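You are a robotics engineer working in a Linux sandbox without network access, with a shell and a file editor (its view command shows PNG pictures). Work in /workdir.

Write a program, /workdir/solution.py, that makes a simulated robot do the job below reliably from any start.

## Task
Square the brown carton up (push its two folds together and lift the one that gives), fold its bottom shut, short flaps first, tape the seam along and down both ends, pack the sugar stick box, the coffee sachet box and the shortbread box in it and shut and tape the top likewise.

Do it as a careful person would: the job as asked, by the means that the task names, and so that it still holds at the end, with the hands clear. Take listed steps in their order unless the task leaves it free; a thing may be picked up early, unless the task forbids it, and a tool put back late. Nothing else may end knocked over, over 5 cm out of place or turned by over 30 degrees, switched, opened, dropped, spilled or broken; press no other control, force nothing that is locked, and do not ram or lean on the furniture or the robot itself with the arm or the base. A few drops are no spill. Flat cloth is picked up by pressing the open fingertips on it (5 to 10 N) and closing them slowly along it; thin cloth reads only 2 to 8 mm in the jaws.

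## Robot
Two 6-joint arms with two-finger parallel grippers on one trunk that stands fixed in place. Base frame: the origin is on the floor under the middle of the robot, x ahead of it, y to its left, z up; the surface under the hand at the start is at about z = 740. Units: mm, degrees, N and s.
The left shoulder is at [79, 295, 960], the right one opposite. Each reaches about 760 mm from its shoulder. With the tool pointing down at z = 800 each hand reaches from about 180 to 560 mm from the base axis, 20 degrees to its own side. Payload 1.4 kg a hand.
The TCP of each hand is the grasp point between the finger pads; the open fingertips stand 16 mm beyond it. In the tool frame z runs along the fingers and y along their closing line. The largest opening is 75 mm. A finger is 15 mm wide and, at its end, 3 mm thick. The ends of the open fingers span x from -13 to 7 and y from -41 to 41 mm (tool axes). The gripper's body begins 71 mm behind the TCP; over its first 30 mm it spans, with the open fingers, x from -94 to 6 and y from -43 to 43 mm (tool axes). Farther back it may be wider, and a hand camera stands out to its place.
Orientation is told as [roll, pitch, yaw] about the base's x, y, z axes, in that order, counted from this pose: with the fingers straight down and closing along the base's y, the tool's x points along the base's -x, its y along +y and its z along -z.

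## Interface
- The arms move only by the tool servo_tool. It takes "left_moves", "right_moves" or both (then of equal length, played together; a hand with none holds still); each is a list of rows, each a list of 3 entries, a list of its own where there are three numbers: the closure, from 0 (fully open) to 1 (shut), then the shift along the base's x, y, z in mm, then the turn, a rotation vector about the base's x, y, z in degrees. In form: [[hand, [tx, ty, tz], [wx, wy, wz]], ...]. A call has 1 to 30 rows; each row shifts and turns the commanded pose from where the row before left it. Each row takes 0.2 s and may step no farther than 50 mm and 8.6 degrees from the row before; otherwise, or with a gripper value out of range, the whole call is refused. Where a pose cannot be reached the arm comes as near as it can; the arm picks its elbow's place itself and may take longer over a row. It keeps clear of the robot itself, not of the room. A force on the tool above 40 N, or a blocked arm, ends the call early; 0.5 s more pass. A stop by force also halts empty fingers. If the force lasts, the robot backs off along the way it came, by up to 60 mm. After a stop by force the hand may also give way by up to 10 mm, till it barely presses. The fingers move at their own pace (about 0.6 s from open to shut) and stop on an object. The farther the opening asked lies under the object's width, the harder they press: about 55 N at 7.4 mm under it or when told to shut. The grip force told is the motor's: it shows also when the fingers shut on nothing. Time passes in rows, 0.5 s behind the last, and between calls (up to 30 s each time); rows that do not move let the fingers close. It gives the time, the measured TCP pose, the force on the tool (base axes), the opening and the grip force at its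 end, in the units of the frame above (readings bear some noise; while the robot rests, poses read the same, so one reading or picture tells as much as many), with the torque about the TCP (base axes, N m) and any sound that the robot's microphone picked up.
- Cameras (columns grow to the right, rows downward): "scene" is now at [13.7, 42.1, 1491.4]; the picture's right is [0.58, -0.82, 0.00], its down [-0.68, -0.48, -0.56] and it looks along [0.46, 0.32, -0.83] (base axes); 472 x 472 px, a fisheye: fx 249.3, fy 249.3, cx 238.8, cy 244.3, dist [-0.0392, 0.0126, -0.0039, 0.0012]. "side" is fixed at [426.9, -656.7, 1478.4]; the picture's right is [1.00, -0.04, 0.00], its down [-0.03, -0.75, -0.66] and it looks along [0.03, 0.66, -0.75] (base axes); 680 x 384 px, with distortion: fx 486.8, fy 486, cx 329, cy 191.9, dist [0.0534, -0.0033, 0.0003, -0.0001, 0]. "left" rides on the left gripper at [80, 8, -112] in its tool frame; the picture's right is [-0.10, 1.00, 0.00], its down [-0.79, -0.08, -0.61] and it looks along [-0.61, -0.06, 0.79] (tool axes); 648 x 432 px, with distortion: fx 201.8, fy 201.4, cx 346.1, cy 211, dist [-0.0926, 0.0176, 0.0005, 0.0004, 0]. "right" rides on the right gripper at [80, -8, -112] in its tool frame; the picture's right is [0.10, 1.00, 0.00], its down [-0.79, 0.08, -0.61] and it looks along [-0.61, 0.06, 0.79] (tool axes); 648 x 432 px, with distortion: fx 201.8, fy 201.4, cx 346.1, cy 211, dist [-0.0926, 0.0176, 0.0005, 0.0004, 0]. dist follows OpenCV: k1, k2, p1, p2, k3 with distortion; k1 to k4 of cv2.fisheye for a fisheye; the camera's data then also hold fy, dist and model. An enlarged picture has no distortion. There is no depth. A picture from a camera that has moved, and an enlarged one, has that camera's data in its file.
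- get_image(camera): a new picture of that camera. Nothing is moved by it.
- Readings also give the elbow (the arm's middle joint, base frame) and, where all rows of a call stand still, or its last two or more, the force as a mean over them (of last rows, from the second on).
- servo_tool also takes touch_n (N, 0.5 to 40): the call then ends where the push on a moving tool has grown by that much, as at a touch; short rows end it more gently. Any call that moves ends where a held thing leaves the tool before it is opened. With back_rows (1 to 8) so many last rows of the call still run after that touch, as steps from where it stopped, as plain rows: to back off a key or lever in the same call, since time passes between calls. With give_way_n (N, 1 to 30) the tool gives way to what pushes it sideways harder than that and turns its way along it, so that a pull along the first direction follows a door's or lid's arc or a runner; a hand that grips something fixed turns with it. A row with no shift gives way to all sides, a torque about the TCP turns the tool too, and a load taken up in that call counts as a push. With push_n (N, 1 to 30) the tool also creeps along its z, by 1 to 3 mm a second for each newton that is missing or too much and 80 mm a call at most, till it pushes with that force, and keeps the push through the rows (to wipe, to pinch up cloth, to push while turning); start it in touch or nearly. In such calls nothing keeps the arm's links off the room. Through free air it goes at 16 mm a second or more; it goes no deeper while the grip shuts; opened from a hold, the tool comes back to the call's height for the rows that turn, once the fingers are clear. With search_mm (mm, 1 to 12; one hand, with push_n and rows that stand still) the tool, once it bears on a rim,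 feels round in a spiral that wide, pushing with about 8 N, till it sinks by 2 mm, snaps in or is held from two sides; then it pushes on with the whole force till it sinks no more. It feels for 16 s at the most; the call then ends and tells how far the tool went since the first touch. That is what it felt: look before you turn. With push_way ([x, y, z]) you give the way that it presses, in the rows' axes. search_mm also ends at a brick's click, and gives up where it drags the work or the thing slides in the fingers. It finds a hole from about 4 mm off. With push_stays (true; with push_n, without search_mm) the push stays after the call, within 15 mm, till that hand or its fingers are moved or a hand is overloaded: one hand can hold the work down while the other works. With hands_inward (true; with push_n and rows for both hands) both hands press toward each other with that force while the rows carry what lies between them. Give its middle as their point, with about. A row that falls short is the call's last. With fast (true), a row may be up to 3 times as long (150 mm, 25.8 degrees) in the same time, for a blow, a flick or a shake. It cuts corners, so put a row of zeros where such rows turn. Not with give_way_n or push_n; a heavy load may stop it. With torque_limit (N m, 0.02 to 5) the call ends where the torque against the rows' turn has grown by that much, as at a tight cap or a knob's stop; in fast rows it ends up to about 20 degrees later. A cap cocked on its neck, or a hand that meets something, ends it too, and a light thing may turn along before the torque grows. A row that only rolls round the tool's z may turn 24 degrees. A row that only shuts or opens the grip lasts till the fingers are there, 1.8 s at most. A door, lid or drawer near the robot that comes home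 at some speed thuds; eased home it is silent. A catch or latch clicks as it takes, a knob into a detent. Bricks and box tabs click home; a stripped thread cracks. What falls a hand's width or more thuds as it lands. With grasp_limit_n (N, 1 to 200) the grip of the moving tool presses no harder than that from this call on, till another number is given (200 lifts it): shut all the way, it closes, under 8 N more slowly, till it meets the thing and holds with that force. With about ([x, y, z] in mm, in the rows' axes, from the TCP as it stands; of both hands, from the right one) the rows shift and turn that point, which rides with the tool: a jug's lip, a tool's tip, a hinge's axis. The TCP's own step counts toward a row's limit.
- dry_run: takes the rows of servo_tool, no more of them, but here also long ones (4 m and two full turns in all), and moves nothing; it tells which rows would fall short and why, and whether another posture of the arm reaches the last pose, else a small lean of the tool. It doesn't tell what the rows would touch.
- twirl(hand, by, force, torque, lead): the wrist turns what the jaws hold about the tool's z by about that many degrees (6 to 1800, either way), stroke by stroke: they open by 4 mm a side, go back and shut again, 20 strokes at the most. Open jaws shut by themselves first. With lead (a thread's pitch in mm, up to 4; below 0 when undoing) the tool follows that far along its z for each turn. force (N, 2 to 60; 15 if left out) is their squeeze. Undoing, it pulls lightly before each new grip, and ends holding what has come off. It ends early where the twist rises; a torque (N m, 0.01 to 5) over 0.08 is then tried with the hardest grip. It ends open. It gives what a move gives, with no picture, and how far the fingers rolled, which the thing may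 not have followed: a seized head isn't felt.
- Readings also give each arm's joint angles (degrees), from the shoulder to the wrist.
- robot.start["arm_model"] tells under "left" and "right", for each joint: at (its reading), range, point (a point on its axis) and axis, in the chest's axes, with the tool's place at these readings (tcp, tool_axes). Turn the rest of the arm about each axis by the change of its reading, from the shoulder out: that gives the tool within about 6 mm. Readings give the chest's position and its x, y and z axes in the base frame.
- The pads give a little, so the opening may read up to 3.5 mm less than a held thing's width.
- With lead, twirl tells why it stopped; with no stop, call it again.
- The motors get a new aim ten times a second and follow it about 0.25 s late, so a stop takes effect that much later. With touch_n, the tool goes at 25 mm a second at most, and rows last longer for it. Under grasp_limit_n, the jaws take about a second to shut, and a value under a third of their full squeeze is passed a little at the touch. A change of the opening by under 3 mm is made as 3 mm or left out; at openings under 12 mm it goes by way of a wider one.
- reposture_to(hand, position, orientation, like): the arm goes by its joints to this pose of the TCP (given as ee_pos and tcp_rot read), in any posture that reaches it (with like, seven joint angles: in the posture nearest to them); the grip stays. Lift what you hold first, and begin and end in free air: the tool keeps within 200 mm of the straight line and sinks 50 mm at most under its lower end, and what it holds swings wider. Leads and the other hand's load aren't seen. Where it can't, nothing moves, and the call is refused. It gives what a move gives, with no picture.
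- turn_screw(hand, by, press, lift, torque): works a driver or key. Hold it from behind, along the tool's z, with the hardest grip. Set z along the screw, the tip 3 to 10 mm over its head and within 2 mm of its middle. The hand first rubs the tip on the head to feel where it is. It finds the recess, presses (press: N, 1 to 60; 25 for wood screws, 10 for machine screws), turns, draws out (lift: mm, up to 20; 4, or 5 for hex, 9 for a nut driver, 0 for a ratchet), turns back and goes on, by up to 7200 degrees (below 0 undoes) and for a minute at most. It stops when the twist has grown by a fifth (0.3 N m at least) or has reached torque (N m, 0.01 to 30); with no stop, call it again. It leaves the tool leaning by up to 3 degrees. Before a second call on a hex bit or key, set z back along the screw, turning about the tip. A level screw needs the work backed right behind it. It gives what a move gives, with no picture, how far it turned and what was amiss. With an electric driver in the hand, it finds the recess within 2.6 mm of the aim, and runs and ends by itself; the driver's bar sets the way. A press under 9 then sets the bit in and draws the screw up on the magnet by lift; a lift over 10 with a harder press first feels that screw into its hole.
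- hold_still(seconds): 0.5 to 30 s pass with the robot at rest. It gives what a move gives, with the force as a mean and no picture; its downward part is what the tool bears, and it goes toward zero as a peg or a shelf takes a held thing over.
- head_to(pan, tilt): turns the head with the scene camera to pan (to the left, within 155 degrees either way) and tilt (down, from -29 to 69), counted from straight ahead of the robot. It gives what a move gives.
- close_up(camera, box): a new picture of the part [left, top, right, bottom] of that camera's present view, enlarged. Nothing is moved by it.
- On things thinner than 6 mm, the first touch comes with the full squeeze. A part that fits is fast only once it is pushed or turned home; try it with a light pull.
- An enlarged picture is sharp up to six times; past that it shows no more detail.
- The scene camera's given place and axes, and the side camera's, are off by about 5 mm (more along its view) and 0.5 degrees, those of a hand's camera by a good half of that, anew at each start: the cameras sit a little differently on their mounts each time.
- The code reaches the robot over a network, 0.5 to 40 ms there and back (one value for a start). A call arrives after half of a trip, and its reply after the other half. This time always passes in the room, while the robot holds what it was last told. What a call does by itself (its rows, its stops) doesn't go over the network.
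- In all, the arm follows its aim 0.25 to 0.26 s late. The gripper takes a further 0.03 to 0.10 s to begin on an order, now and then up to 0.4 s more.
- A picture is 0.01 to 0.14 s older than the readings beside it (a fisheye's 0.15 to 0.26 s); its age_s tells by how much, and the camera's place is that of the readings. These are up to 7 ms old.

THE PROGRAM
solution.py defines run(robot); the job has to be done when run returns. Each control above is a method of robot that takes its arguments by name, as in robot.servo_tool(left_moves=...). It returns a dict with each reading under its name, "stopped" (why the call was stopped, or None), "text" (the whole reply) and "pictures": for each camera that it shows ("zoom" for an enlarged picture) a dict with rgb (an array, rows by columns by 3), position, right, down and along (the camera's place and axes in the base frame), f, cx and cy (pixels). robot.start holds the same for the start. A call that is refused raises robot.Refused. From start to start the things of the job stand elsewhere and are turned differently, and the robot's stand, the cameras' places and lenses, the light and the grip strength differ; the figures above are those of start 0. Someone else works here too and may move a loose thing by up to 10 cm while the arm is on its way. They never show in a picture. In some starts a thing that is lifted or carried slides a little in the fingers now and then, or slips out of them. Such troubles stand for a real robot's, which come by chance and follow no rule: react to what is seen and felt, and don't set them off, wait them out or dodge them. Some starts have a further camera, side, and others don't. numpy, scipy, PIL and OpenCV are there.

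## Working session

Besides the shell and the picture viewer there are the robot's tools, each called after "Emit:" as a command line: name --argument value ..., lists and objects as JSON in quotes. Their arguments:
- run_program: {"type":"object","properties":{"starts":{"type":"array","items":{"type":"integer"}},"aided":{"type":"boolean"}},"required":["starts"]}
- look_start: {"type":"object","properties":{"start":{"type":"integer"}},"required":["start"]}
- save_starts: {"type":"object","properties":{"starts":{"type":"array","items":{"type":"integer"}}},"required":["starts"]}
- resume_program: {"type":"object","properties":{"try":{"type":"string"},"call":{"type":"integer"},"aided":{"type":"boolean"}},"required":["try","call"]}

Start 0 reads:
time_s: 0.0
left_ee_pos: [326.7, 223.7, 1009.4]
left_tcp_rot: [-0.3, -0.5, 0.1]
left_wrist_force: [0.4, 0.3, -1.0]
left_moment: [-0.02, 0.02, 0.03]
left_grip_width: 75.0
left_finger_force: 0.0
left_joint angles: [13.7, 10.3, 0.0, 86.5, 82.6, 89.9, 13.8]
left_elbow: [125.1, 284.0, 1220.1]
right_ee_pos: [268.1, -47.7, 959.5]
right_tcp_rot: [0.5, 0.1, 0.2]
right_wrist_force: [0.3, -0.9, 0.1]
right_moment: [0.03, -0.03, -0.01]
right_grip_width: 75.0
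right_finger_force: 0.1
right_joint angles: [44.8, 18.4, 0.0, 87.8, 73.5, 89.6, 44.7]
right_elbow: [133.0, -226.9, 1209.9]
chest position: [0.0, -0.0, 959.8]
chest axes: [[1.0, 0.0004, 0.0], [-0.0004, 1.0, 0.0], [0.0, 0.0, 1.0]]
head pan, tilt: [35.2, 56.0]
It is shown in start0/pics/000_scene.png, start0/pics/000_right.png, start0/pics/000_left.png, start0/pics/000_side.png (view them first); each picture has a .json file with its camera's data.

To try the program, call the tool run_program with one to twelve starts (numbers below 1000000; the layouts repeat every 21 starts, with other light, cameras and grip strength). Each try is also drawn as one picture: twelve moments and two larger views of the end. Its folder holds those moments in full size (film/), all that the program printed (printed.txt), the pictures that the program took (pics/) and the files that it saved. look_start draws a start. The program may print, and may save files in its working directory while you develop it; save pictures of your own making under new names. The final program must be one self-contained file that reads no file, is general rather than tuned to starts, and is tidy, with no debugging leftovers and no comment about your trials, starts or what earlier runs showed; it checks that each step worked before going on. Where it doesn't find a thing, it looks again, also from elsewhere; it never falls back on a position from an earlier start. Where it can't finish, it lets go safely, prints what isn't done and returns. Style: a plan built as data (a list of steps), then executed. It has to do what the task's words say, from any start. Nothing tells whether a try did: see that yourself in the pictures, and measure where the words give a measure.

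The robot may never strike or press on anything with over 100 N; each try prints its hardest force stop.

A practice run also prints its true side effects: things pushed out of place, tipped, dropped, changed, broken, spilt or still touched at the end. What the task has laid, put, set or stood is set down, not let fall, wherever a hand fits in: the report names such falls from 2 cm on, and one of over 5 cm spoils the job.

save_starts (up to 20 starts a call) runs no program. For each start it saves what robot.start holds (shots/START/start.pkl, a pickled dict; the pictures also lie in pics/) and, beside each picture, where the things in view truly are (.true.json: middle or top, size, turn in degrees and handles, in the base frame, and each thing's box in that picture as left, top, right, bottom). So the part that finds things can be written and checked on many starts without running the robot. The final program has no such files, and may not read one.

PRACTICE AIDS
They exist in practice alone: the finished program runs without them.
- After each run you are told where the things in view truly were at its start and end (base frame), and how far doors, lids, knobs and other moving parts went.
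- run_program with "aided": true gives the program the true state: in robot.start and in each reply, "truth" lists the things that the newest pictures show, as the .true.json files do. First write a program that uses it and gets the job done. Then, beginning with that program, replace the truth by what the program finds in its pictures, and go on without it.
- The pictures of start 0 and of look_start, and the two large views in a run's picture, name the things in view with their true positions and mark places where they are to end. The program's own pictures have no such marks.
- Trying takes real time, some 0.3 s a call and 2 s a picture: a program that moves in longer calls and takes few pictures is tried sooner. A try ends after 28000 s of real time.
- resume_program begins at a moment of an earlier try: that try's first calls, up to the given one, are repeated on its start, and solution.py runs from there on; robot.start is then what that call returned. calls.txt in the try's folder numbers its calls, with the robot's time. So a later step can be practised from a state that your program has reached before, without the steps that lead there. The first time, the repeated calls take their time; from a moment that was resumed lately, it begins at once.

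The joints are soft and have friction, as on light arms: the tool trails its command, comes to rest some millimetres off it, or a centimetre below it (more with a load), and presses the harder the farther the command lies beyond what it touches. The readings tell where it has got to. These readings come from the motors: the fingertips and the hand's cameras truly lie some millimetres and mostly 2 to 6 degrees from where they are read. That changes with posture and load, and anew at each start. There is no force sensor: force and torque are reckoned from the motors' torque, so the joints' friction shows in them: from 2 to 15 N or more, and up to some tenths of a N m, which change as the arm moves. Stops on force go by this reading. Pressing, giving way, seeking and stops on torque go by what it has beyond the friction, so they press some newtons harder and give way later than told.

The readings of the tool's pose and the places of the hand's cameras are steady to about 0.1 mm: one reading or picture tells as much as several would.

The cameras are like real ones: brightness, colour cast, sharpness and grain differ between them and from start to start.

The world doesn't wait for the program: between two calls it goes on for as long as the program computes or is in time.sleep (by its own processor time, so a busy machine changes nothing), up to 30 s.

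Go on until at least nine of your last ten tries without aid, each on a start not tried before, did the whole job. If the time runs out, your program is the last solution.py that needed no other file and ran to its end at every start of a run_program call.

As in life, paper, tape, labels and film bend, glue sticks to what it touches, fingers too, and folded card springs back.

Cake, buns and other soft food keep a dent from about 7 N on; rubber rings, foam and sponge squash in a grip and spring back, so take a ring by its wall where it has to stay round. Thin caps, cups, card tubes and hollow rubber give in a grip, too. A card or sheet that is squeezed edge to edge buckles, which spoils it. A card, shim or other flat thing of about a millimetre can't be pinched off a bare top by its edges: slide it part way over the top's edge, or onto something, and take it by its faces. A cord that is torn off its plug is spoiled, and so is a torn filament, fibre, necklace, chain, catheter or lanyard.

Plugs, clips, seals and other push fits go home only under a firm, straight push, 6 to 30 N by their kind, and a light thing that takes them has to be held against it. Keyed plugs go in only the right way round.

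```bash
cd /workdir; ls -laR . | head -50; cat start0/pics/*.json; nproc; free -g; python3 -V
```

```text
.:
total 16
drwxr-xr-x  4 agent agent 4096 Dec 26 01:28 .
drwxr-xr-x 22 root  root  4096 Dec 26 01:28 ..
drwxr-xr-x  2 agent agent 4096 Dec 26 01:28 pics
drwxr-xr-x  3 agent agent 4096 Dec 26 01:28 start0

./pics:
total 8
drwxr-xr-x 2 agent agent 4096 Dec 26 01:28 .
drwxr-xr-x 4 agent agent 4096 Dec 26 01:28 ..

./start0:
total 12
drwxr-xr-x 3 agent agent 4096 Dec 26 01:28 .
drwxr-xr-x 4 agent agent 4096 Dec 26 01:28 ..
drwxr-xr-x 2 agent agent 4096 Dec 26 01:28 pics

./start0/pics:
total 1576
drwxr-xr-x 2 agent agent   4096 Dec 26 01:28 .
drwxr-xr-x 3 agent agent   4096 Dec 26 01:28 ..
-rw-r--r-- 1 agent agent    276 Jan  1  1970 000_left.json
-rw-r--r-- 1 agent agent 430500 Jan  1  1970 000_left.png
-rw-r--r-- 1 agent agent    273 Jan  1  1970 000_right.json
-rw-r--r-- 1 agent agent 420604 Jan  1  1970 000_right.png
-rw-r--r-- 1 agent agent    271 Jan  1  1970 000_scene.json
-rw-r--r-- 1 agent agent 359557 Jan  1  1970 000_scene.png
-rw-r--r-- 1 agent agent    274 Jan  1  1970 000_side.json
-rw-r--r-- 1 agent agent 369257 Jan  1  1970 000_side.png
{"position": [245.7, 231.9, 1120.4], "right": [0.0944, 0.9955, -0.0031], "down": [0.7824, -0.0723, 0.6185], "along": [0.6155, -0.0608, -0.7858], "f": 201.8, "cx": 346.1, "cy": 211.0, "fy": 201.4, "dist": [-0.0926, 0.0176, 0.0005, 0.0004, 0], "model": "radial", "age_s": 0.022}{"position": [188.1, -56.6, 1070.9], "right": [-0.1017, 0.9948, 0.0093], "down": [0.788, 0.0749, 0.6112], "along": [0.6073, 0.0695, -0.7914], "f": 201.8, "cx": 346.1, "cy": 211.0, "fy": 201.4, "dist": [-0.0926, 0.0176, 0.0005, 0.0004, 0], "model": "radial", "age_s": 0.031}{"position": [13.7, 42.1, 1491.4], "right": [0.5762, -0.8173, 0.0], "down": [-0.6774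, -0.4776, -0.5594], "along": [0.4572, 0.3224, -0.8289], "f": 249.3, "cx": 238.8, "cy": 244.3, "fy": 249.3, "dist": [-0.0392, 0.0126, -0.0039, 0.0012], "model": "fisheye", "age_s": 0.231}{"position": [426.9, -656.7, 1478.4], "right": [0.999, -0.0441, 0.0], "down": [-0.0333, -0.7533, -0.6568], "along": [0.029, 0.6561, -0.7541], "f": 486.8, "cx": 329.0, "cy": 191.9, "fy": 486.0, "dist": [0.0534, -0.0033, 0.0003, -0.0001, 0], "model": "radial", "age_s": 0.114}2
               total        used        free      shared  buff/cache   available
Mem:               3           0           3           0           0           3
Swap:              0           0           0
Python 3.13.15
```

View /workdir/start0/pics/000_scene.png

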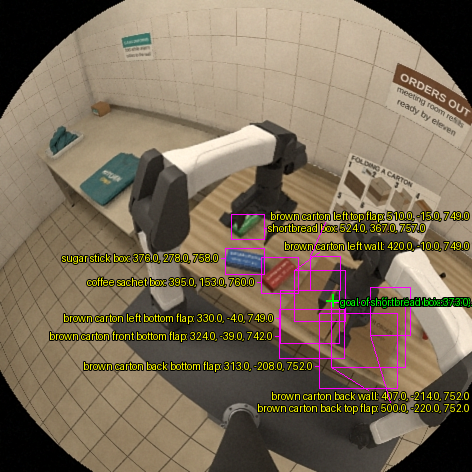

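View /workdir/start0/pics/000_side.png

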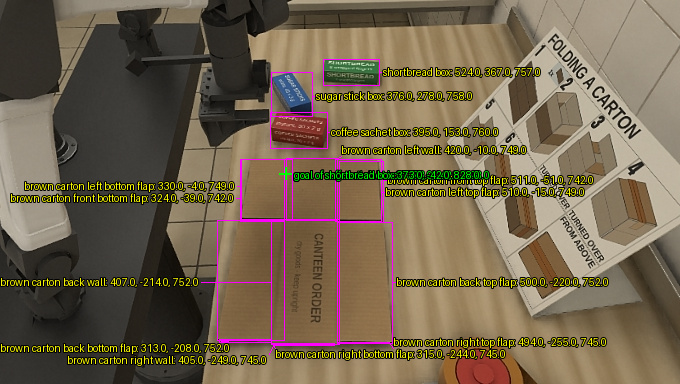

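View /workdir/start0/pics/000_left.png

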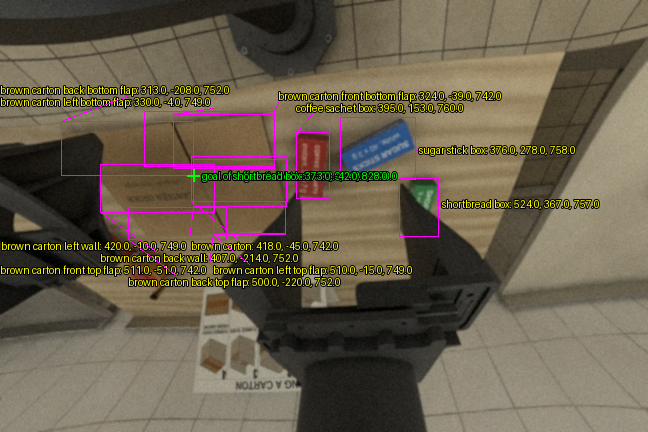

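View /workdir/start0/pics/000_right.png

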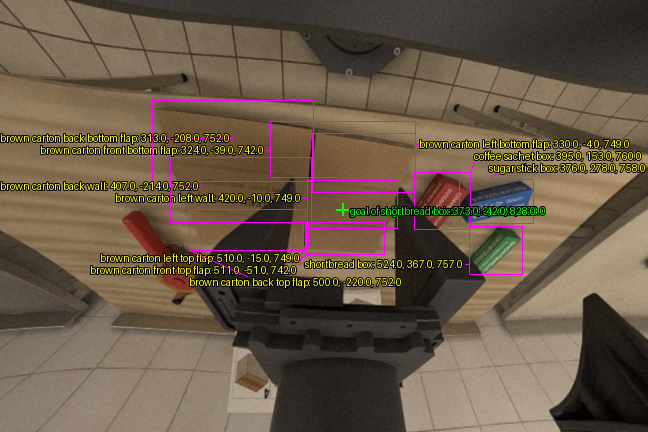

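Emit:
save_starts --starts '[0,1,2,3,4,5,6,7,8,9]'

```text
shots/0: start.pkl, pics/000_scene.true.json, pics/000_right.true.json, pics/000_left.true.json, pics/000_side.true.json
shots/1: start.pkl, pics/000_scene.true.json, pics/000_right.true.json, pics/000_left.true.json, pics/000_side.true.json
shots/2: start.pkl, pics/000_scene.true.json, pics/000_right.true.json, pics/000_left.true.json, pics/000_side.true.json
shots/3: start.pkl, pics/000_scene.true.json, pics/000_right.true.json, pics/000_left.true.json, pics/000_side.true.json
shots/4: start.pkl, pics/000_scene.true.json, pics/000_right.true.json, pics/000_left.true.json, pics/000_side.true.json
shots/5: start.pkl, pics/000_scene.true.json, pics/000_right.true.json, pics/000_left.true.json, pics/000_side.true.json
shots/6: start.pkl, pics/000_scene.true.json, pics/000_right.true.json, pics/000_left.true.json, pics/000_side.true.json
shots/7: start.pkl, pics/000_scene.true.json, pics/000_right.true.json, pics/000_left.true.json, pics/000_side.true.json
shots/8: start.pkl, pics/000_scene.true.json, pics/000_right.true.json, pics/000_left.true.json, pics/000_side.true.json
shots/9: start.pkl, pics/000_scene.true.json, pics/000_right.true.json, pics/000_left.true.json, pics/000_side.true.json
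```

Emit:
save_starts --starts '[10,11,12,13,14,15,16,17,18,19,20]'

```text
shots/10: start.pkl, pics/000_scene.true.json, pics/000_right.true.json, pics/000_left.true.json, pics/000_side.true.json
shots/11: start.pkl, pics/000_scene.true.json, pics/000_right.true.json, pics/000_left.true.json, pics/000_side.true.json
shots/12: start.pkl, pics/000_scene.true.json, pics/000_right.true.json, pics/000_left.true.json, pics/000_side.true.json
shots/13: start.pkl, pics/000_scene.true.json, pics/000_right.true.json, pics/000_left.true.json, pics/000_side.true.json
shots/14: start.pkl, pics/000_scene.true.json, pics/000_right.true.json, pics/000_left.true.json, pics/000_side.true.json
shots/15: start.pkl, pics/000_scene.true.json, pics/000_right.true.json, pics/000_left.true.json, pics/000_side.true.json
shots/16: start.pkl, pics/000_scene.true.json, pics/000_right.true.json, pics/000_left.true.json, pics/000_side.true.json
shots/17: start.pkl, pics/000_scene.true.json, pics/000_right.true.json, pics/000_left.true.json, pics/000_side.true.json
shots/18: start.pkl, pics/000_scene.true.json, pics/000_right.true.json, pics/000_left.true.json, pics/000_side.true.json
shots/19: start.pkl, pics/000_scene.true.json, pics/000_right.true.json, pics/000_left.true.json, pics/000_side.true.json
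shots/20: start.pkl, pics/000_scene.true.json, pics/000_right.true.json, pics/000_left.true.json, pics/000_side.true.json
```

```bash
cd /workdir; ls -R shots/0; cat shots/0/pics/000_side.true.json; echo; python3 -c "
import pickle
s=pickle.load(open('shots/0/start.pkl','rb'))
for k,v in s.items():
    if k=='pictures':
        for c,p in v.items(): print(c,{a:(b.shape if hasattr(b,'shape') and b.ndim>1 else b) for a,b in p.items()})
    else: print(k,':',v)
"; pip list 2>/dev/null
```

```text
shots/0:
pics
start.pkl

shots/0/pics:
000_left.json
000_left.png
000_left.true.json
000_right.json
000_right.png
000_right.true.json
000_scene.json
000_scene.png
000_scene.true.json
000_side.json
000_side.png
000_side.true.json
{"time_s": 0.0, "things": [{"name": "brown carton", "centre": [418.0, -45.0, 742.0], "size": [240.0, 101.0, 4.0], "yaw": -94.0, "tilt": 0, "foot_top_z": [740.0, 743.0]}, {"name": "sugar stick box", "centre": [376.0, 278.0, 758.0], "size": [125.0, 52.0, 36.0], "yaw": -68.0, "tilt": 0, "foot_top_z": [740.0, 776.0], "box": [271, 72, 312, 116]}, {"name": "brown carton inside", "top": [373.0, -42.0, 828.0], "size": [228.0, 158.0], "yaw": -94.0}, {"name": "coffee sachet box", "centre": [395.0, 153.0, 760.0], "size": [115.0, 54.0, 40.0], "yaw": -14.0, "tilt": 0, "foot_top_z": [740.0, 780.0], "box": [270, 112, 327, 148]}, {"name": "shortbread box", "centre": [524.0, 367.0, 757.0], "size": [135.0, 50.0, 34.0], "yaw": -8.0, "tilt": 0, "foot_top_z": [740.0, 774.0], "box": [323, 59, 379, 85]}, {"name": "brown carton left bottom flap", "centre": [330.0, -4.0, 749.0], "handles": [[294.0, -29.0, 750.0]], "moves": "turns", "axis": [-0.06, -1.0, 0.03], "pivot": [373.0, -7.0, 749.0], "now": 0.0, "shut_open": [90.0, 0.0], "box": [241, 159, 292, 219]}, {"name": "brown carton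 front bottom flap", "centre": [324.0, -39.0, 742.0], "handles": [[292.0, 2.0, 742.0]], "moves": "turns", "axis": [0.06, 1.0, 0.0], "pivot": [367.0, -41.0, 742.0], "now": 0.0, "shut_open": [90.0, 0.0], "box": [240, 159, 284, 221]}, {"name": "brown carton left wall", "centre": [420.0, -10.0, 749.0], "moves": "turns", "axis": [-1.0, 0.06, 0.0], "pivot": [414.0, -94.0, 750.0], "now": 2.0, "shut_open": [90.0, 0.0], "box": [286, 158, 337, 220]}, {"name": "brown carton back bottom flap", "centre": [313.0, -208.0, 752.0], "handles": [[276.0, -245.0, 752.0]], "moves": "turns", "axis": [-0.06, -1.0, 0.0], "pivot": [356.0, -211.0, 752.0], "now": 0.0, "shut_open": [90.0, 0.0], "box": [217, 220, 284, 340]}, {"name": "brown carton right bottom flap", "centre": [315.0, -244.0, 745.0], "handles": [[282.0, -214.0, 744.0]], "moves": "turns", "axis": [0.06, 1.0, -0.03], "pivot": [358.0, -246.0, 745.0], "now": -0.0, "shut_open": [90.0, 0.0], "box": [219, 339, 271, 342]}, {"name": "brown carton back wall", "centre": [407.0, -214.0, 752.0], "moves": "turns", "axis": [-1.0, 0.06, 0.0], "pivot": [399.0, -334.0, 750.0], "now": 178.0, "shut_open": [90.0, 0.0], "box": [271, 219, 339, 344]}, {"name": "brown carton left top flap", "centre": [510.0, -15.0, 749.0], "handles": [[544.0, -18.0, 749.0]], "moves": "turns", "axis": [0.06, 1.0, -0.03], "pivot": [466.0, -13.0, 749.0], "now": 0.0, "shut_open": [90.0, 0.0], "box": [335, 159, 381, 221]}, {"name": "brown carton right wall", "centre": [405.0, -249.0, 745.0], "moves": "turns", "axis": [-1.0, 0.06, 0.0], "pivot": [410.0, -164.0, 743.0], "now": 2.0, "shut_open": [90.0, 0.0], "box": [273, 343, 334, 345]}, {"name": "brown carton front top flap", "centre": [511.0, -51.0, 742.0], "handles": [[546.0, -53.0, 742.0]], "moves": "turns", "axis": [-0.06, -1.0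, 0.0], "pivot": [468.0, -48.0, 742.0], "now": 0.0, "shut_open": [90.0, 0.0], "box": [339, 161, 383, 222]}, {"name": "brown carton back top flap", "centre": [500.0, -220.0, 752.0], "handles": [[535.0, -222.0, 752.0]], "moves": "turns", "axis": [0.06, 1.0, 0.0], "pivot": [457.0, -217.0, 752.0], "now": 0.0, "shut_open": [90.0, 0.0], "box": [337, 222, 392, 343]}, {"name": "brown carton right top flap", "centre": [494.0, -255.0, 745.0], "handles": [[529.0, -257.0, 745.0]], "moves": "turns", "axis": [-0.06, -1.0, 0.03], "pivot": [451.0, -252.0, 745.0], "now": -0.0, "shut_open": [90.0, 0.0], "box": [338, 342, 389, 343]}]}
stopped : None
text : time_s: 0.0
left_ee_pos: [326.7, 223.7, 1009.4]
left_tcp_rot: [-0.3, -0.5, 0.1]
left_wrist_force: [0.4, 0.3, -1.0]
left_moment: [-0.02, 0.02, 0.03]
left_grip_width: 75.0
left_finger_force: 0.0
left_joint angles: [13.7, 10.3, 0.0, 86.5, 82.6, 89.9, 13.8]
left_elbow: [125.1, 284.0, 1220.1]
right_ee_pos: [268.1, -47.7, 959.5]
right_tcp_rot: [0.5, 0.1, 0.2]
right_wrist_force: [0.3, -0.9, 0.1]
right_moment: [0.03, -0.03, -0.01]
right_grip_width: 75.0
right_finger_force: 0.1
right_joint angles: [44.8, 18.4, 0.0, 87.8, 73.5, 89.6, 44.7]
right_elbow: [133.0, -226.9, 1209.9]
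chest position: [0.0, -0.0, 959.8]
chest axes: [[1.0, 0.0004, 0.0], [-0.0004, 1.0, 0.0], [0.0, 0.0, 1.0]]
head pan, tilt: [35.2, 56.0]
time_s : 0.0
left_ee_pos : [326.7, 223.7, 1009.4]
left_tcp_rot : [-0.3, -0.5, 0.1]
left_wrist_force : [0.4, 0.3, -1.0]
left_moment : [-0.02, 0.02, 0.03]
left_grip_width : 75.0
left_finger_force : 0.0
left_joint angles : [13.7, 10.3, 0.0, 86.5, 82.6, 89.9, 13.8]
left_elbow : [125.1, 284.0, 1220.1]
right_ee_pos : [268.1, -47.7, 959.5]
right_tcp_rot : [0.5, 0.1, 0.2]
right_wrist_force : [0.3, -0.9, 0.1]
right_moment : [0.03, -0.03, -0.01]
right_grip_width : 75.0
right_finger_force : 0.1
right_joint angles : [44.8, 18.4, 0.0, 87.8, 73.5, 89.6, 44.7]
right_elbow : [133.0, -226.9, 1209.9]
chest position : [0.0, -0.0, 959.8]
chest axes : [[1.0, 0.0004, 0.0], [-0.0004, 1.0, 0.0], [0.0, 0.0, 1.0]]
head pan, tilt : [35.2, 56.0]
scene {'position': array([  13.7,   42.1, 1491.4]), 'right': array([ 0.5762, -0.8173,  0.    ]), 'down': array([-0.6774, -0.4776, -0.5594]), 'along': array([ 0.4572,  0.3224, -0.8289]), 'f': 249.3, 'cx': 238.8, 'cy': 244.3, 'fy': 249.3, 'dist': array([-0.0392,  0.0126, -0.0039,  0.0012]), 'model': 'fisheye', 'age_s': 0.231, 'rgb': (472, 472, 3)}
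right {'position': array([ 188.1,  -56.6, 1070.9]), 'right': array([-0.1017,  0.9948,  0.0093]), 'down': array([0.788 , 0.0749, 0.6112]), 'along': array([ 0.6073,  0.0695, -0.7914]), 'f': 201.8, 'cx': 346.1, 'cy': 211.0, 'fy': 201.4, 'dist': array([-0.0926,  0.0176,  0.0005,  0.0004,  0.    ]), 'model': 'radial', 'age_s': 0.031, 'rgb': (432, 648, 3)}
left {'position': array([ 245.7,  231.9, 1120.4]), 'right': array([ 0.0944,  0.9955, -0.0031]), 'down': array([ 0.7824, -0.0723,  0.6185]), 'along': array([ 0.6155, -0.0608, -0.7858]), 'f': 201.8, 'cx': 346.1, 'cy': 211.0, 'fy': 201.4, 'dist': array([-0.0926,  0.0176,  0.0005,  0.0004,  0.    ]), 'model': 'radial', 'age_s': 0.022, 'rgb': (432, 648, 3)}
side {'position': array([ 426.9, -656.7, 1478.4]), 'right': array([ 0.999 , -0.0441,  0.    ]), 'down': array([-0.0333, -0.7533, -0.6568]), 'along': array([ 0.029 ,  0.6561, -0.7541]), 'f': 486.8, 'cx': 329.0, 'cy': 191.9, 'fy': 486.0, 'dist': array([ 0.0534, -0.0033,  0.0003, -0.0001,  0.    ]), 'model': 'radial', 'age_s': 0.114, 'rgb': (384, 680, 3)}
arm_model : {'left': {'at': [13.73, 10.34, 0.0, 86.51, 82.61, 89.86, 13.82], 'range': [[-148.0, 173.0], [-88.0, 118.0], [0.0, 0.0], [2.0, 175.0], [-88.0, 88.0], [2.0, 178.0], [-118.0, 118.0]], 'point': [[60.0, 300.0, -40.9], [79.4, 295.2, 0.0], [79.4, 295.2, 0.0], [125.5, 284.0, 259.7], [368.7, 224.5, 290.0], [407.8, 215.0, 216.4], [369.7, 224.2, 180.7]], 'axis': [[0.0, 0.0, -1.0], [0.2374, 0.9714, 0.0], [0.0, 0.0, 0.0], [0.2374, 0.9714, 0.0], [0.2374, 0.9714, 0.0], [0.9714, -0.2373, 0.0093], [-0.0085, 0.0045, 1.0]], 'slides': [False, False, False, False, False, False, False], 'tcp': [326.8, 223.6, 49.4], 'tool_axes': [[-1.0, -0.0015, -0.0085], [-0.0015, 1.0, -0.0045], [0.0085, -0.0045, -1.0]]}, 'right': {'at': [44.84, 18.43, 0.0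, 87.79, 73.5, 89.58, 44.69], 'range': [[-148.0, 173.0], [-88.0, 118.0], [0.0, 0.0], [2.0, 175.0], [-88.0, 88.0], [2.0, 178.0], [-118.0, 118.0]], 'point': [[60.0, -300.0, -40.9], [74.2, -285.9, 0.0], [74.2, -285.9, 0.0], [133.3, -227.0, 250.5], [312.0, -49.3, 239.6], [340.3, -21.2, 165.8], [312.3, -48.8, 130.3]], 'axis': [[0.0, 0.0, 1.0], [-0.7051, 0.7091, 0.0], [0.0, 0.0, 0.0], [-0.7051, 0.7091, 0.0], [-0.7051, 0.7091, 0.0], [-0.7091, -0.7051, -0.0049], [-0.0016, 0.0086, -1.0]], 'slides': [False, False, False, False, False, False, False], 'tcp': [268.0, -47.8, -0.6], 'tool_axes': [[-1.0, -0.0026, 0.0016], [-0.0026, 1.0, 0.0086], [-0.0016, 0.0086, -1.0]]}}
```

```bash
cd /workdir; cat > overview.py <<'E'
import json,pickle,glob,os
import numpy as np
from PIL import Image
for s in range(21):
    st=pickle.load(open(f'shots/{s}/start.pkl','rb'))
    T={}
    for f in glob.glob(f'shots/{s}/pics/*.true.json'):
        for t in json.load(open(f))['things']: T[t['name']]=t
    print('=====',s,list(st['pictures']),st['left_ee_pos'],st['right_ee_pos'],st['chest position'],st['head pan, tilt'])
    for n,t in T.items():
        if 'flap' in n or 'wall' in n: continue
        print('  ',n,{k:v for k,v in t.items() if k not in('name','box')})
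E
python3 overview.py; python3 -m pip list 2>/dev/null; python3 -c "import cv2,scipy,numpy;print(cv2.__version__,scipy.__version__,numpy.__version__)"; python3 -c "import matplotlib"; python3 -c "import mujoco"; which gcc g++
```

```text
===== 0 ['scene', 'right', 'left', 'side'] [326.7, 223.7, 1009.4] [268.1, -47.7, 959.5] [0.0, -0.0, 959.8] [35.2, 56.0]
   brown carton {'centre': [418.0, -45.0, 742.0], 'size': [240.0, 101.0, 4.0], 'yaw': -94.0, 'tilt': 0, 'foot_top_z': [740.0, 743.0]}
   sugar stick box {'centre': [376.0, 278.0, 758.0], 'size': [125.0, 52.0, 36.0], 'yaw': -68.0, 'tilt': 0, 'foot_top_z': [740.0, 776.0]}
   brown carton inside {'top': [373.0, -42.0, 828.0], 'size': [228.0, 158.0], 'yaw': -94.0}
   coffee sachet box {'centre': [395.0, 153.0, 760.0], 'size': [115.0, 54.0, 40.0], 'yaw': -14.0, 'tilt': 0, 'foot_top_z': [740.0, 780.0]}
   shortbread box {'centre': [524.0, 367.0, 757.0], 'size': [135.0, 50.0, 34.0], 'yaw': -8.0, 'tilt': 0, 'foot_top_z': [740.0, 774.0]}
===== 1 ['scene', 'right', 'left', 'side'] [342.5, 200.3, 959.3] [260.1, -86.7, 1003.5] [-0.2, -0.3, 960.0] [5.1, 56.6]
   brown carton {'centre': [471.0, -60.0, 742.0], 'size': [240.0, 101.0, 4.0], 'yaw': -88.0, 'tilt': 0, 'foot_top_z': [740.0, 743.0]}
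   sugar stick box {'centre': [330.0, 179.0, 758.0], 'size': [125.0, 52.0, 36.0], 'yaw': 31.0, 'tilt': 0, 'foot_top_z': [740.0, 776.0]}
   brown carton inside {'top': [427.0, -62.0, 828.0], 'size': [228.0, 158.0], 'yaw': -88.0}
   coffee sachet box {'centre': [462.0, 197.0, 760.0], 'size': [115.0, 54.0, 40.0], 'yaw': -97.0, 'tilt': 0, 'foot_top_z': [740.0, 780.0]}
   shortbread box {'centre': [582.0, 190.0, 757.0], 'size': [135.0, 50.0, 34.0], 'yaw': 12.0, 'tilt': 0, 'foot_top_z': [740.0, 774.0]}
===== 2 ['scene', 'right', 'left', 'side'] [343.5, 246.5, 1013.3] [264.4, -63.7, 995.7] [0.0, 0.0, 960.0] [43.2, 54.9]
   brown carton {'centre': [339.0, -45.0, 742.0], 'size': [240.0, 101.0, 4.0], 'yaw': -90.0, 'tilt': 0, 'foot_top_z': [740.0, 743.0]}
   sugar stick box {'centre': [318.0, 294.0, 758.0], 'size': [125.0, 52.0, 36.0], 'yaw': 85.0, 'tilt': 0, 'foot_top_z': [740.0, 776.0]}
   brown carton inside {'top': [294.0, -45.0, 828.0], 'size': [228.0, 158.0], 'yaw': -90.0}
   coffee sachet box {'centre': [410.0, 192.0, 760.0], 'size': [115.0, 54.0, 40.0], 'yaw': -80.0, 'tilt': 0, 'foot_top_z': [740.0, 780.0]}
   shortbread box {'centre': [564.0, 231.0, 757.0], 'size': [135.0, 50.0, 34.0], 'yaw': -20.0, 'tilt': 0, 'foot_top_z': [740.0, 774.0]}
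===== 3 ['scene', 'right', 'left', 'side'] [233.1, 494.9, 999.8] [311.8, -108.3, 959.4] [0.0, -0.1, 960.1] [3.1, 68.8]
   brown carton {'centre': [495.0, -15.0, 742.0], 'size': [240.0, 101.0, 4.0], 'yaw': -90.0, 'tilt': 0, 'foot_top_z': [740.0, 743.0]}
   sugar stick box {'centre': [438.0, 166.0, 758.0], 'size': [125.0, 52.0, 36.0], 'yaw': 31.0, 'tilt': 0, 'foot_top_z': [740.0, 776.0]}
   brown carton inside {'top': [450.0, -15.0, 828.0], 'size': [228.0, 158.0], 'yaw': -90.0}
   coffee sachet box {'centre': [497.0, 315.0, 760.0], 'size': [115.0, 54.0, 40.0], 'yaw': 73.0, 'tilt': 0, 'foot_top_z': [740.0, 780.0]}
   shortbread box {'centre': [648.0, 229.0, 757.0], 'size': [135.0, 50.0, 34.0], 'yaw': 134.0, 'tilt': 0, 'foot_top_z': [740.0, 774.0]}
===== 4 ['scene', 'right', 'left', 'side'] [282.5, 427.4, 955.8] [288.7, -168.0, 1027.3] [0.1, 0.0, 960.0] [-21.3, 68.1]
   brown carton {'centre': [493.0, -203.0, 742.0], 'size': [240.0, 101.0, 4.0], 'yaw': -102.0, 'tilt': 0, 'foot_top_z': [740.0, 743.0]}
   sugar stick box {'centre': [353.0, 84.0, 758.0], 'size': [125.0, 52.0, 36.0], 'yaw': -157.0, 'tilt': 0, 'foot_top_z': [740.0, 776.0]}
   brown carton inside {'top': [449.0, -193.0, 828.0], 'size': [228.0, 158.0], 'yaw': -102.0}
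   coffee sachet box {'centre': [551.0, 236.0, 760.0], 'size': [115.0, 54.0, 40.0], 'yaw': 145.0, 'tilt': 0, 'foot_top_z': [740.0, 780.0]}
   shortbread box {'centre': [474.0, 52.0, 757.0], 'size': [135.0, 50.0, 34.0], 'yaw': -87.0, 'tilt': 0, 'foot_top_z': [740.0, 774.0]}
===== 5 ['scene', 'right', 'left', 'side'] [279.0, 437.7, 957.0] [292.2, -162.6, 1016.1] [0.3, -0.1, 960.0] [-32.2, 59.5]
   brown carton {'centre': [473.0, -170.0, 742.0], 'size': [240.0, 101.0, 4.0], 'yaw': -81.0, 'tilt': 0, 'foot_top_z': [740.0, 743.0]}
   sugar stick box {'centre': [483.0, 202.0, 758.0], 'size': [125.0, 52.0, 36.0], 'yaw': -169.0, 'tilt': 0, 'foot_top_z': [740.0, 776.0]}
   brown carton inside {'top': [429.0, -177.0, 828.0], 'size': [228.0, 158.0], 'yaw': -81.0}
   coffee sachet box {'centre': [754.0, 114.0, 760.0], 'size': [115.0, 54.0, 40.0], 'yaw': 80.0, 'tilt': 0, 'foot_top_z': [740.0, 780.0]}
   shortbread box {'centre': [615.0, 42.0, 757.0], 'size': [135.0, 50.0, 34.0], 'yaw': 88.0, 'tilt': 0, 'foot_top_z': [740.0, 774.0]}
===== 6 ['scene', 'right', 'left', 'side'] [289.2, 169.3, 1023.6] [270.6, -45.0, 958.4] [0.1, -0.0, 960.0] [19.7, 50.8]
   sugar stick box {'centre': [317.0, 215.0, 758.0], 'size': [125.0, 52.0, 36.0], 'yaw': -178.0, 'tilt': 0, 'foot_top_z': [740.0, 776.0]}
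   brown carton inside {'top': [455.0, 9.0, 828.0], 'size': [228.0, 158.0], 'yaw': -123.0}
   coffee sachet box {'centre': [440.0, 288.0, 760.0], 'size': [115.0, 54.0, 40.0], 'yaw': -81.0, 'tilt': 0, 'foot_top_z': [740.0, 780.0]}
   shortbread box {'centre': [564.0, 182.0, 757.0], 'size': [135.0, 50.0, 34.0], 'yaw': 5.0, 'tilt': 0, 'foot_top_z': [740.0, 774.0]}
===== 7 ['scene', 'right', 'left', 'side'] [282.3, 180.3, 1002.1] [264.3, -73.8, 987.4] [-0.1, -0.1, 960.0] [37.6, 59.8]
   brown carton {'centre': [467.0, -54.0, 742.0], 'size': [240.0, 101.0, 4.0], 'yaw': -89.0, 'tilt': 0, 'foot_top_z': [740.0, 743.0]}
   sugar stick box {'centre': [324.0, 317.0, 758.0], 'size': [125.0, 52.0, 36.0], 'yaw': -13.0, 'tilt': 0, 'foot_top_z': [740.0, 776.0]}
   brown carton inside {'top': [422.0, -55.0, 828.0], 'size': [228.0, 158.0], 'yaw': -89.0}
   coffee sachet box {'centre': [484.0, 147.0, 760.0], 'size': [115.0, 54.0, 40.0], 'yaw': -59.0, 'tilt': 0, 'foot_top_z': [740.0, 780.0]}
   shortbread box {'centre': [641.0, 289.0, 757.0], 'size': [135.0, 50.0, 34.0], 'yaw': -82.0, 'tilt': 0, 'foot_top_z': [740.0, 774.0]}
===== 8 ['scene', 'right', 'left', 'side'] [285.5, 425.7, 992.1] [346.4, -189.0, 959.2] [0.0, -0.2, 960.0] [-30.8, 54.2]
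   brown carton {'centre': [494.0, -222.0, 742.0], 'size': [240.0, 101.0, 4.0], 'yaw': -95.0, 'tilt': 0, 'foot_top_z': [740.0, 743.0]}
   sugar stick box {'centre': [482.0, 182.0, 758.0], 'size': [125.0, 52.0, 36.0], 'yaw': 104.0, 'tilt': 0, 'foot_top_z': [740.0, 776.0]}
   brown carton inside {'top': [449.0, -217.0, 828.0], 'size': [228.0, 158.0], 'yaw': -95.0}
   coffee sachet box {'centre': [521.0, 38.0, 760.0], 'size': [115.0, 54.0, 40.0], 'yaw': 155.0, 'tilt': 0, 'foot_top_z': [740.0, 780.0]}
   shortbread box {'centre': [616.0, 170.0, 757.0], 'size': [135.0, 50.0, 34.0], 'yaw': 24.0, 'tilt': 0, 'foot_top_z': [740.0, 774.0]}
===== 9 ['scene', 'right', 'left', 'side'] [324.4, 87.5, 958.3] [328.4, -219.0, 958.5] [0.1, -0.1, 960.0] [15.4, 47.5]
   brown carton {'centre': [349.0, -172.0, 742.0], 'size': [240.0, 101.0, 4.0], 'yaw': -77.0, 'tilt': 0, 'foot_top_z': [740.0, 743.0]}
   sugar stick box {'centre': [351.0, 130.0, 758.0], 'size': [125.0, 52.0, 36.0], 'yaw': 121.0, 'tilt': 0, 'foot_top_z': [740.0, 776.0]}
   brown carton inside {'top': [305.0, -182.0, 828.0], 'size': [228.0, 158.0], 'yaw': -77.0}
   coffee sachet box {'centre': [514.0, 32.0, 760.0], 'size': [115.0, 54.0, 40.0], 'yaw': 95.0, 'tilt': 0, 'foot_top_z': [740.0, 780.0]}
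   shortbread box {'centre': [654.0, 10.0, 757.0], 'size': [135.0, 50.0, 34.0], 'yaw': -157.0, 'tilt': 0, 'foot_top_z': [740.0, 774.0]}
===== 10 ['scene', 'right', 'left', 'side'] [289.9, 165.3, 1017.1] [266.1, -67.6, 995.0] [-0.1, 0.1, 959.9] [14.3, 68.8]
   brown carton {'centre': [451.0, -59.0, 742.0], 'size': [240.0, 101.0, 4.0], 'yaw': -104.0, 'tilt': 0, 'foot_top_z': [740.0, 743.0]}
   sugar stick box {'centre': [338.0, 262.0, 758.0], 'size': [125.0, 52.0, 36.0], 'yaw': 109.0, 'tilt': 0, 'foot_top_z': [740.0, 776.0]}
   brown carton inside {'top': [408.0, -48.0, 828.0], 'size': [228.0, 158.0], 'yaw': -104.0}
   coffee sachet box {'centre': [448.0, 211.0, 760.0], 'size': [115.0, 54.0, 40.0], 'yaw': -69.0, 'tilt': 0, 'foot_top_z': [740.0, 780.0]}
   shortbread box {'centre': [539.0, 277.0, 757.0], 'size': [135.0, 50.0, 34.0], 'yaw': -91.0, 'tilt': 0, 'foot_top_z': [740.0, 774.0]}
===== 11 ['scene', 'right', 'left', 'side'] [347.1, 507.5, 947.3] [354.9, -173.6, 959.0] [-0.0, -0.0, 960.0] [-22.7, 68.8]
   brown carton {'centre': [366.0, -137.0, 742.0], 'size': [240.0, 101.0, 4.0], 'yaw': -88.0, 'tilt': 0, 'foot_top_z': [740.0, 743.0]}
   sugar stick box {'centre': [342.0, 131.0, 758.0], 'size': [125.0, 52.0, 36.0], 'yaw': -89.0, 'tilt': 0, 'foot_top_z': [740.0, 776.0]}
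   brown carton inside {'top': [321.0, -139.0, 828.0], 'size': [228.0, 158.0], 'yaw': -88.0}
   coffee sachet box {'centre': [489.0, 90.0, 760.0], 'size': [115.0, 54.0, 40.0], 'yaw': -80.0, 'tilt': 0, 'foot_top_z': [740.0, 780.0]}
   shortbread box {'centre': [533.0, 239.0, 757.0], 'size': [135.0, 50.0, 34.0], 'yaw': -163.0, 'tilt': 0, 'foot_top_z': [740.0, 774.0]}
   red tape gun {'centre': [540.0, -490.0, 769.0], 'size': [307.0, 125.0, 58.0], 'yaw': 9.0, 'tilt': 0, 'foot_top_z': [740.0, 798.0], 'handles': [[450.0, -521.0, 769.0]]}
===== 12 ['scene', 'right', 'left', 'side'] [284.5, 173.3, 993.7] [321.1, -91.2, 958.6] [0.1, -0.1, 959.9] [11.0, 65.9]
   sugar stick box {'centre': [373.0, 221.0, 758.0], 'size': [125.0, 52.0, 36.0], 'yaw': -7.0, 'tilt': 0, 'foot_top_z': [740.0, 776.0]}
   brown carton inside {'top': [450.0, -15.0, 828.0], 'size': [228.0, 158.0], 'yaw': -90.0}
   coffee sachet box {'centre': [495.0, 245.0, 760.0], 'size': [115.0, 54.0, 40.0], 'yaw': -90.0, 'tilt': 0, 'foot_top_z': [740.0, 780.0]}
   shortbread box {'centre': [629.0, 278.0, 757.0], 'size': [135.0, 50.0, 34.0], 'yaw': 153.0, 'tilt': 0, 'foot_top_z': [740.0, 774.0]}
===== 13 ['scene', 'right', 'left', 'side'] [328.5, 222.0, 958.6] [310.9, -123.6, 984.5] [0.1, 0.1, 960.0] [-1.6, 68.8]
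   brown carton {'centre': [395.0, -65.0, 742.0], 'size': [240.0, 101.0, 4.0], 'yaw': -90.0, 'tilt': 0, 'foot_top_z': [740.0, 743.0]}
   sugar stick box {'centre': [281.0, 173.0, 758.0], 'size': [125.0, 52.0, 36.0], 'yaw': -131.0, 'tilt': 0, 'foot_top_z': [740.0, 776.0]}
   brown carton inside {'top': [350.0, -65.0, 828.0], 'size': [228.0, 158.0], 'yaw': -90.0}
   coffee sachet box {'centre': [392.0, 293.0, 760.0], 'size': [115.0, 54.0, 40.0], 'yaw': -173.0, 'tilt': 0, 'foot_top_z': [740.0, 780.0]}
   shortbread box {'centre': [590.0, 183.0, 757.0], 'size': [135.0, 50.0, 34.0], 'yaw': -11.0, 'tilt': 0, 'foot_top_z': [740.0, 774.0]}
===== 14 ['scene', 'right', 'left', 'side'] [288.7, 427.2, 966.6] [335.6, -208.0, 982.7] [-0.0, -0.0, 959.9] [-35.0, 61.5]
   brown carton {'centre': [502.0, -170.0, 742.0], 'size': [240.0, 101.0, 4.0], 'yaw': -94.0, 'tilt': 0, 'foot_top_z': [740.0, 743.0]}
   sugar stick box {'centre': [718.0, -134.0, 758.0], 'size': [125.0, 52.0, 36.0], 'yaw': -38.0, 'tilt': 0, 'foot_top_z': [740.0, 776.0]}
   brown carton inside {'top': [458.0, -166.0, 828.0], 'size': [228.0, 158.0], 'yaw': -94.0}
   coffee sachet box {'centre': [550.0, 93.0, 760.0], 'size': [115.0, 54.0, 40.0], 'yaw': -94.0, 'tilt': 0, 'foot_top_z': [740.0, 780.0]}
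   shortbread box {'centre': [672.0, 132.0, 757.0], 'size': [135.0, 50.0, 34.0], 'yaw': 129.0, 'tilt': 0, 'foot_top_z': [740.0, 774.0]}
===== 15 ['scene', 'right', 'left', 'side'] [256.7, 96.0, 1016.0] [314.4, -113.1, 959.6] [-0.2, 0.1, 960.1] [13.9, 37.7]
   brown carton {'centre': [445.0, -126.0, 742.0], 'size': [240.0, 101.0, 4.0], 'yaw': -67.0, 'tilt': 0, 'foot_top_z': [740.0, 743.0]}
   sugar stick box {'centre': [386.0, 101.0, 758.0], 'size': [125.0, 52.0, 36.0], 'yaw': -63.0, 'tilt': 0, 'foot_top_z': [740.0, 776.0]}
   brown carton inside {'top': [404.0, -143.0, 828.0], 'size': [228.0, 158.0], 'yaw': -67.0}
   coffee sachet box {'centre': [429.0, 273.0, 760.0], 'size': [115.0, 54.0, 40.0], 'yaw': 167.0, 'tilt': 0, 'foot_top_z': [740.0, 780.0]}
   shortbread box {'centre': [605.0, 224.0, 757.0], 'size': [135.0, 50.0, 34.0], 'yaw': 104.0, 'tilt': 0, 'foot_top_z': [740.0, 774.0]}
===== 16 ['scene', 'right', 'left', 'side'] [275.9, 443.2, 1015.8] [295.4, -155.7, 990.8] [0.1, 0.1, 959.9] [-27.2, 68.8]
   brown carton {'centre': [457.0, -147.0, 742.0], 'size': [240.0, 101.0, 4.0], 'yaw': -82.0, 'tilt': 0, 'foot_top_z': [740.0, 743.0]}
   sugar stick box {'centre': [340.0, 111.0, 758.0], 'size': [125.0, 52.0, 36.0], 'yaw': -135.0, 'tilt': 0, 'foot_top_z': [740.0, 776.0]}
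   brown carton inside {'top': [413.0, -153.0, 828.0], 'size': [228.0, 158.0], 'yaw': -82.0}
   coffee sachet box {'centre': [509.0, 90.0, 760.0], 'size': [115.0, 54.0, 40.0], 'yaw': -84.0, 'tilt': 0, 'foot_top_z': [740.0, 780.0]}
   shortbread box {'centre': [620.0, 212.0, 757.0], 'size': [135.0, 50.0, 34.0], 'yaw': 19.0, 'tilt': 0, 'foot_top_z': [740.0, 774.0]}
===== 17 ['scene', 'right', 'left', 'side'] [353.0, 180.4, 958.4] [255.9, -97.5, 1017.1] [0.1, 0.2, 960.1] [-16.9, 53.2]
   brown carton {'centre': [336.0, -73.0, 742.0], 'size': [240.0, 101.0, 4.0], 'yaw': -89.0, 'tilt': 0, 'foot_top_z': [740.0, 743.0]}
   sugar stick box {'centre': [271.0, 160.0, 758.0], 'size': [125.0, 52.0, 36.0], 'yaw': -99.0, 'tilt': 0, 'foot_top_z': [740.0, 776.0]}
   brown carton inside {'top': [291.0, -74.0, 828.0], 'size': [228.0, 158.0], 'yaw': -89.0}
   coffee sachet box {'centre': [377.0, 213.0, 760.0], 'size': [115.0, 54.0, 40.0], 'yaw': 115.0, 'tilt': 0, 'foot_top_z': [740.0, 780.0]}
   shortbread box {'centre': [530.0, 179.0, 757.0], 'size': [135.0, 50.0, 34.0], 'yaw': -92.0, 'tilt': 0, 'foot_top_z': [740.0, 774.0]}
===== 18 ['scene', 'right', 'left', 'side'] [300.9, 145.8, 1001.6] [306.1, -131.8, 959.6] [-0.1, 0.0, 960.1] [-31.9, 46.4]
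   brown carton {'centre': [371.0, -82.0, 742.0], 'size': [240.0, 101.0, 4.0], 'yaw': -90.0, 'tilt': 0, 'foot_top_z': [740.0, 743.0]}
   sugar stick box {'centre': [338.0, 159.0, 758.0], 'size': [125.0, 52.0, 36.0], 'yaw': -99.0, 'tilt': 0, 'foot_top_z': [740.0, 776.0]}
   brown carton inside {'top': [326.0, -83.0, 828.0], 'size': [228.0, 158.0], 'yaw': -90.0}
   coffee sachet box {'centre': [447.0, 171.0, 760.0], 'size': [115.0, 54.0, 40.0], 'yaw': -47.0, 'tilt': 0, 'foot_top_z': [740.0, 780.0]}
   shortbread box {'centre': [595.0, 96.0, 757.0], 'size': [135.0, 50.0, 34.0], 'yaw': -176.0, 'tilt': 0, 'foot_top_z': [740.0, 774.0]}
===== 19 ['scene', 'right', 'left', 'side'] [324.3, 81.1, 959.2] [296.9, -153.7, 980.0] [0.0, 0.1, 959.9] [-18.9, 66.4]
   brown carton {'centre': [459.0, -134.0, 742.0], 'size': [240.0, 101.0, 4.0], 'yaw': -69.0, 'tilt': 0, 'foot_top_z': [740.0, 743.0]}
   sugar stick box {'centre': [308.0, 67.0, 758.0], 'size': [125.0, 52.0, 36.0], 'yaw': 102.0, 'tilt': 0, 'foot_top_z': [740.0, 776.0]}
   brown carton inside {'top': [418.0, -150.0, 828.0], 'size': [228.0, 158.0], 'yaw': -69.0}
   coffee sachet box {'centre': [484.0, 119.0, 760.0], 'size': [115.0, 54.0, 40.0], 'yaw': -74.0, 'tilt': 0, 'foot_top_z': [740.0, 780.0]}
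   shortbread box {'centre': [437.0, 260.0, 757.0], 'size': [135.0, 50.0, 34.0], 'yaw': -154.0, 'tilt': 0, 'foot_top_z': [740.0, 774.0]}
===== 20 ['scene', 'right', 'left', 'side'] [268.6, 455.2, 958.0] [356.8, -170.6, 959.3] [0.1, -0.0, 960.2] [-10.8, 41.3]
   brown carton {'centre': [491.0, -117.0, 742.0], 'size': [240.0, 101.0, 4.0], 'yaw': -60.0, 'tilt': 0, 'foot_top_z': [740.0, 743.0]}
   sugar stick box {'centre': [393.0, 172.0, 758.0], 'size': [125.0, 52.0, 36.0], 'yaw': 87.0, 'tilt': 0, 'foot_top_z': [740.0, 776.0]}
   brown carton inside {'top': [453.0, -139.0, 828.0], 'size': [228.0, 158.0], 'yaw': -60.0}
   coffee sachet box {'centre': [537.0, 129.0, 760.0], 'size': [115.0, 54.0, 40.0], 'yaw': -106.0, 'tilt': 0, 'foot_top_z': [740.0, 780.0]}
   shortbread box {'centre': [675.0, 168.0, 757.0], 'size': [135.0, 50.0, 34.0], 'yaw': 174.0, 'tilt': 0, 'foot_top_z': [740.0, 774.0]}
4.12.0 1.16.1 2.3.5Traceback (most recent call last):
  File "<string>", line 1, in <module>
    import matplotlib
ModuleNotFoundError: No module named 'matplotlib'
which: no gcc in (/usr/local/sbin:/usr/local/bin:/usr/sbin:/usr/bin:/sbin:/bin)
which: no g++ in (/usr/local/sbin:/usr/local/bin:/usr/sbin:/usr/bin:/sbin:/bin)
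```

```bash
cd /workdir; cat > mont.py <<'E'
import sys
from PIL import Image, ImageDraw
def mont(files,out,cols=3,scale=1.0,labels=None):
    ims=[Image.open(f).convert('RGB') for f in files]
    w=int(max(i.width for i in ims)*scale);h=int(max(i.height for i in ims)*scale)
    rows=(len(ims)+cols-1)//cols
    M=Image.new('RGB',(w*cols,h*rows))
    for k,i in enumerate(ims):
        i=i.resize((int(i.width*scale),int(i.height*scale)),Image.LANCZOS)
        d=ImageDraw.Draw(i); d.text((3,3),labels[k] if labels else '/'.join(files[k].split('/')[-3:]),fill=(255,255,0))
        M.paste(i,((k%cols)*w,(k//cols)*h))
    M.save(out)
if __name__=='__main__':
    mont(sys.argv[4:],sys.argv[1],int(sys.argv[2]),float(sys.argv[3]))
E
mkdir -p v; python3 mont.py v/a.png 3 1 shots/{0,1,2,3,4,5,6,8,11}/pics/000_side.png; python3 mont.py v/b.png 4 1 shots/{1,3,4,5,8,11,14,20}/pics/000_scene.png
```

```text
(no output)
```

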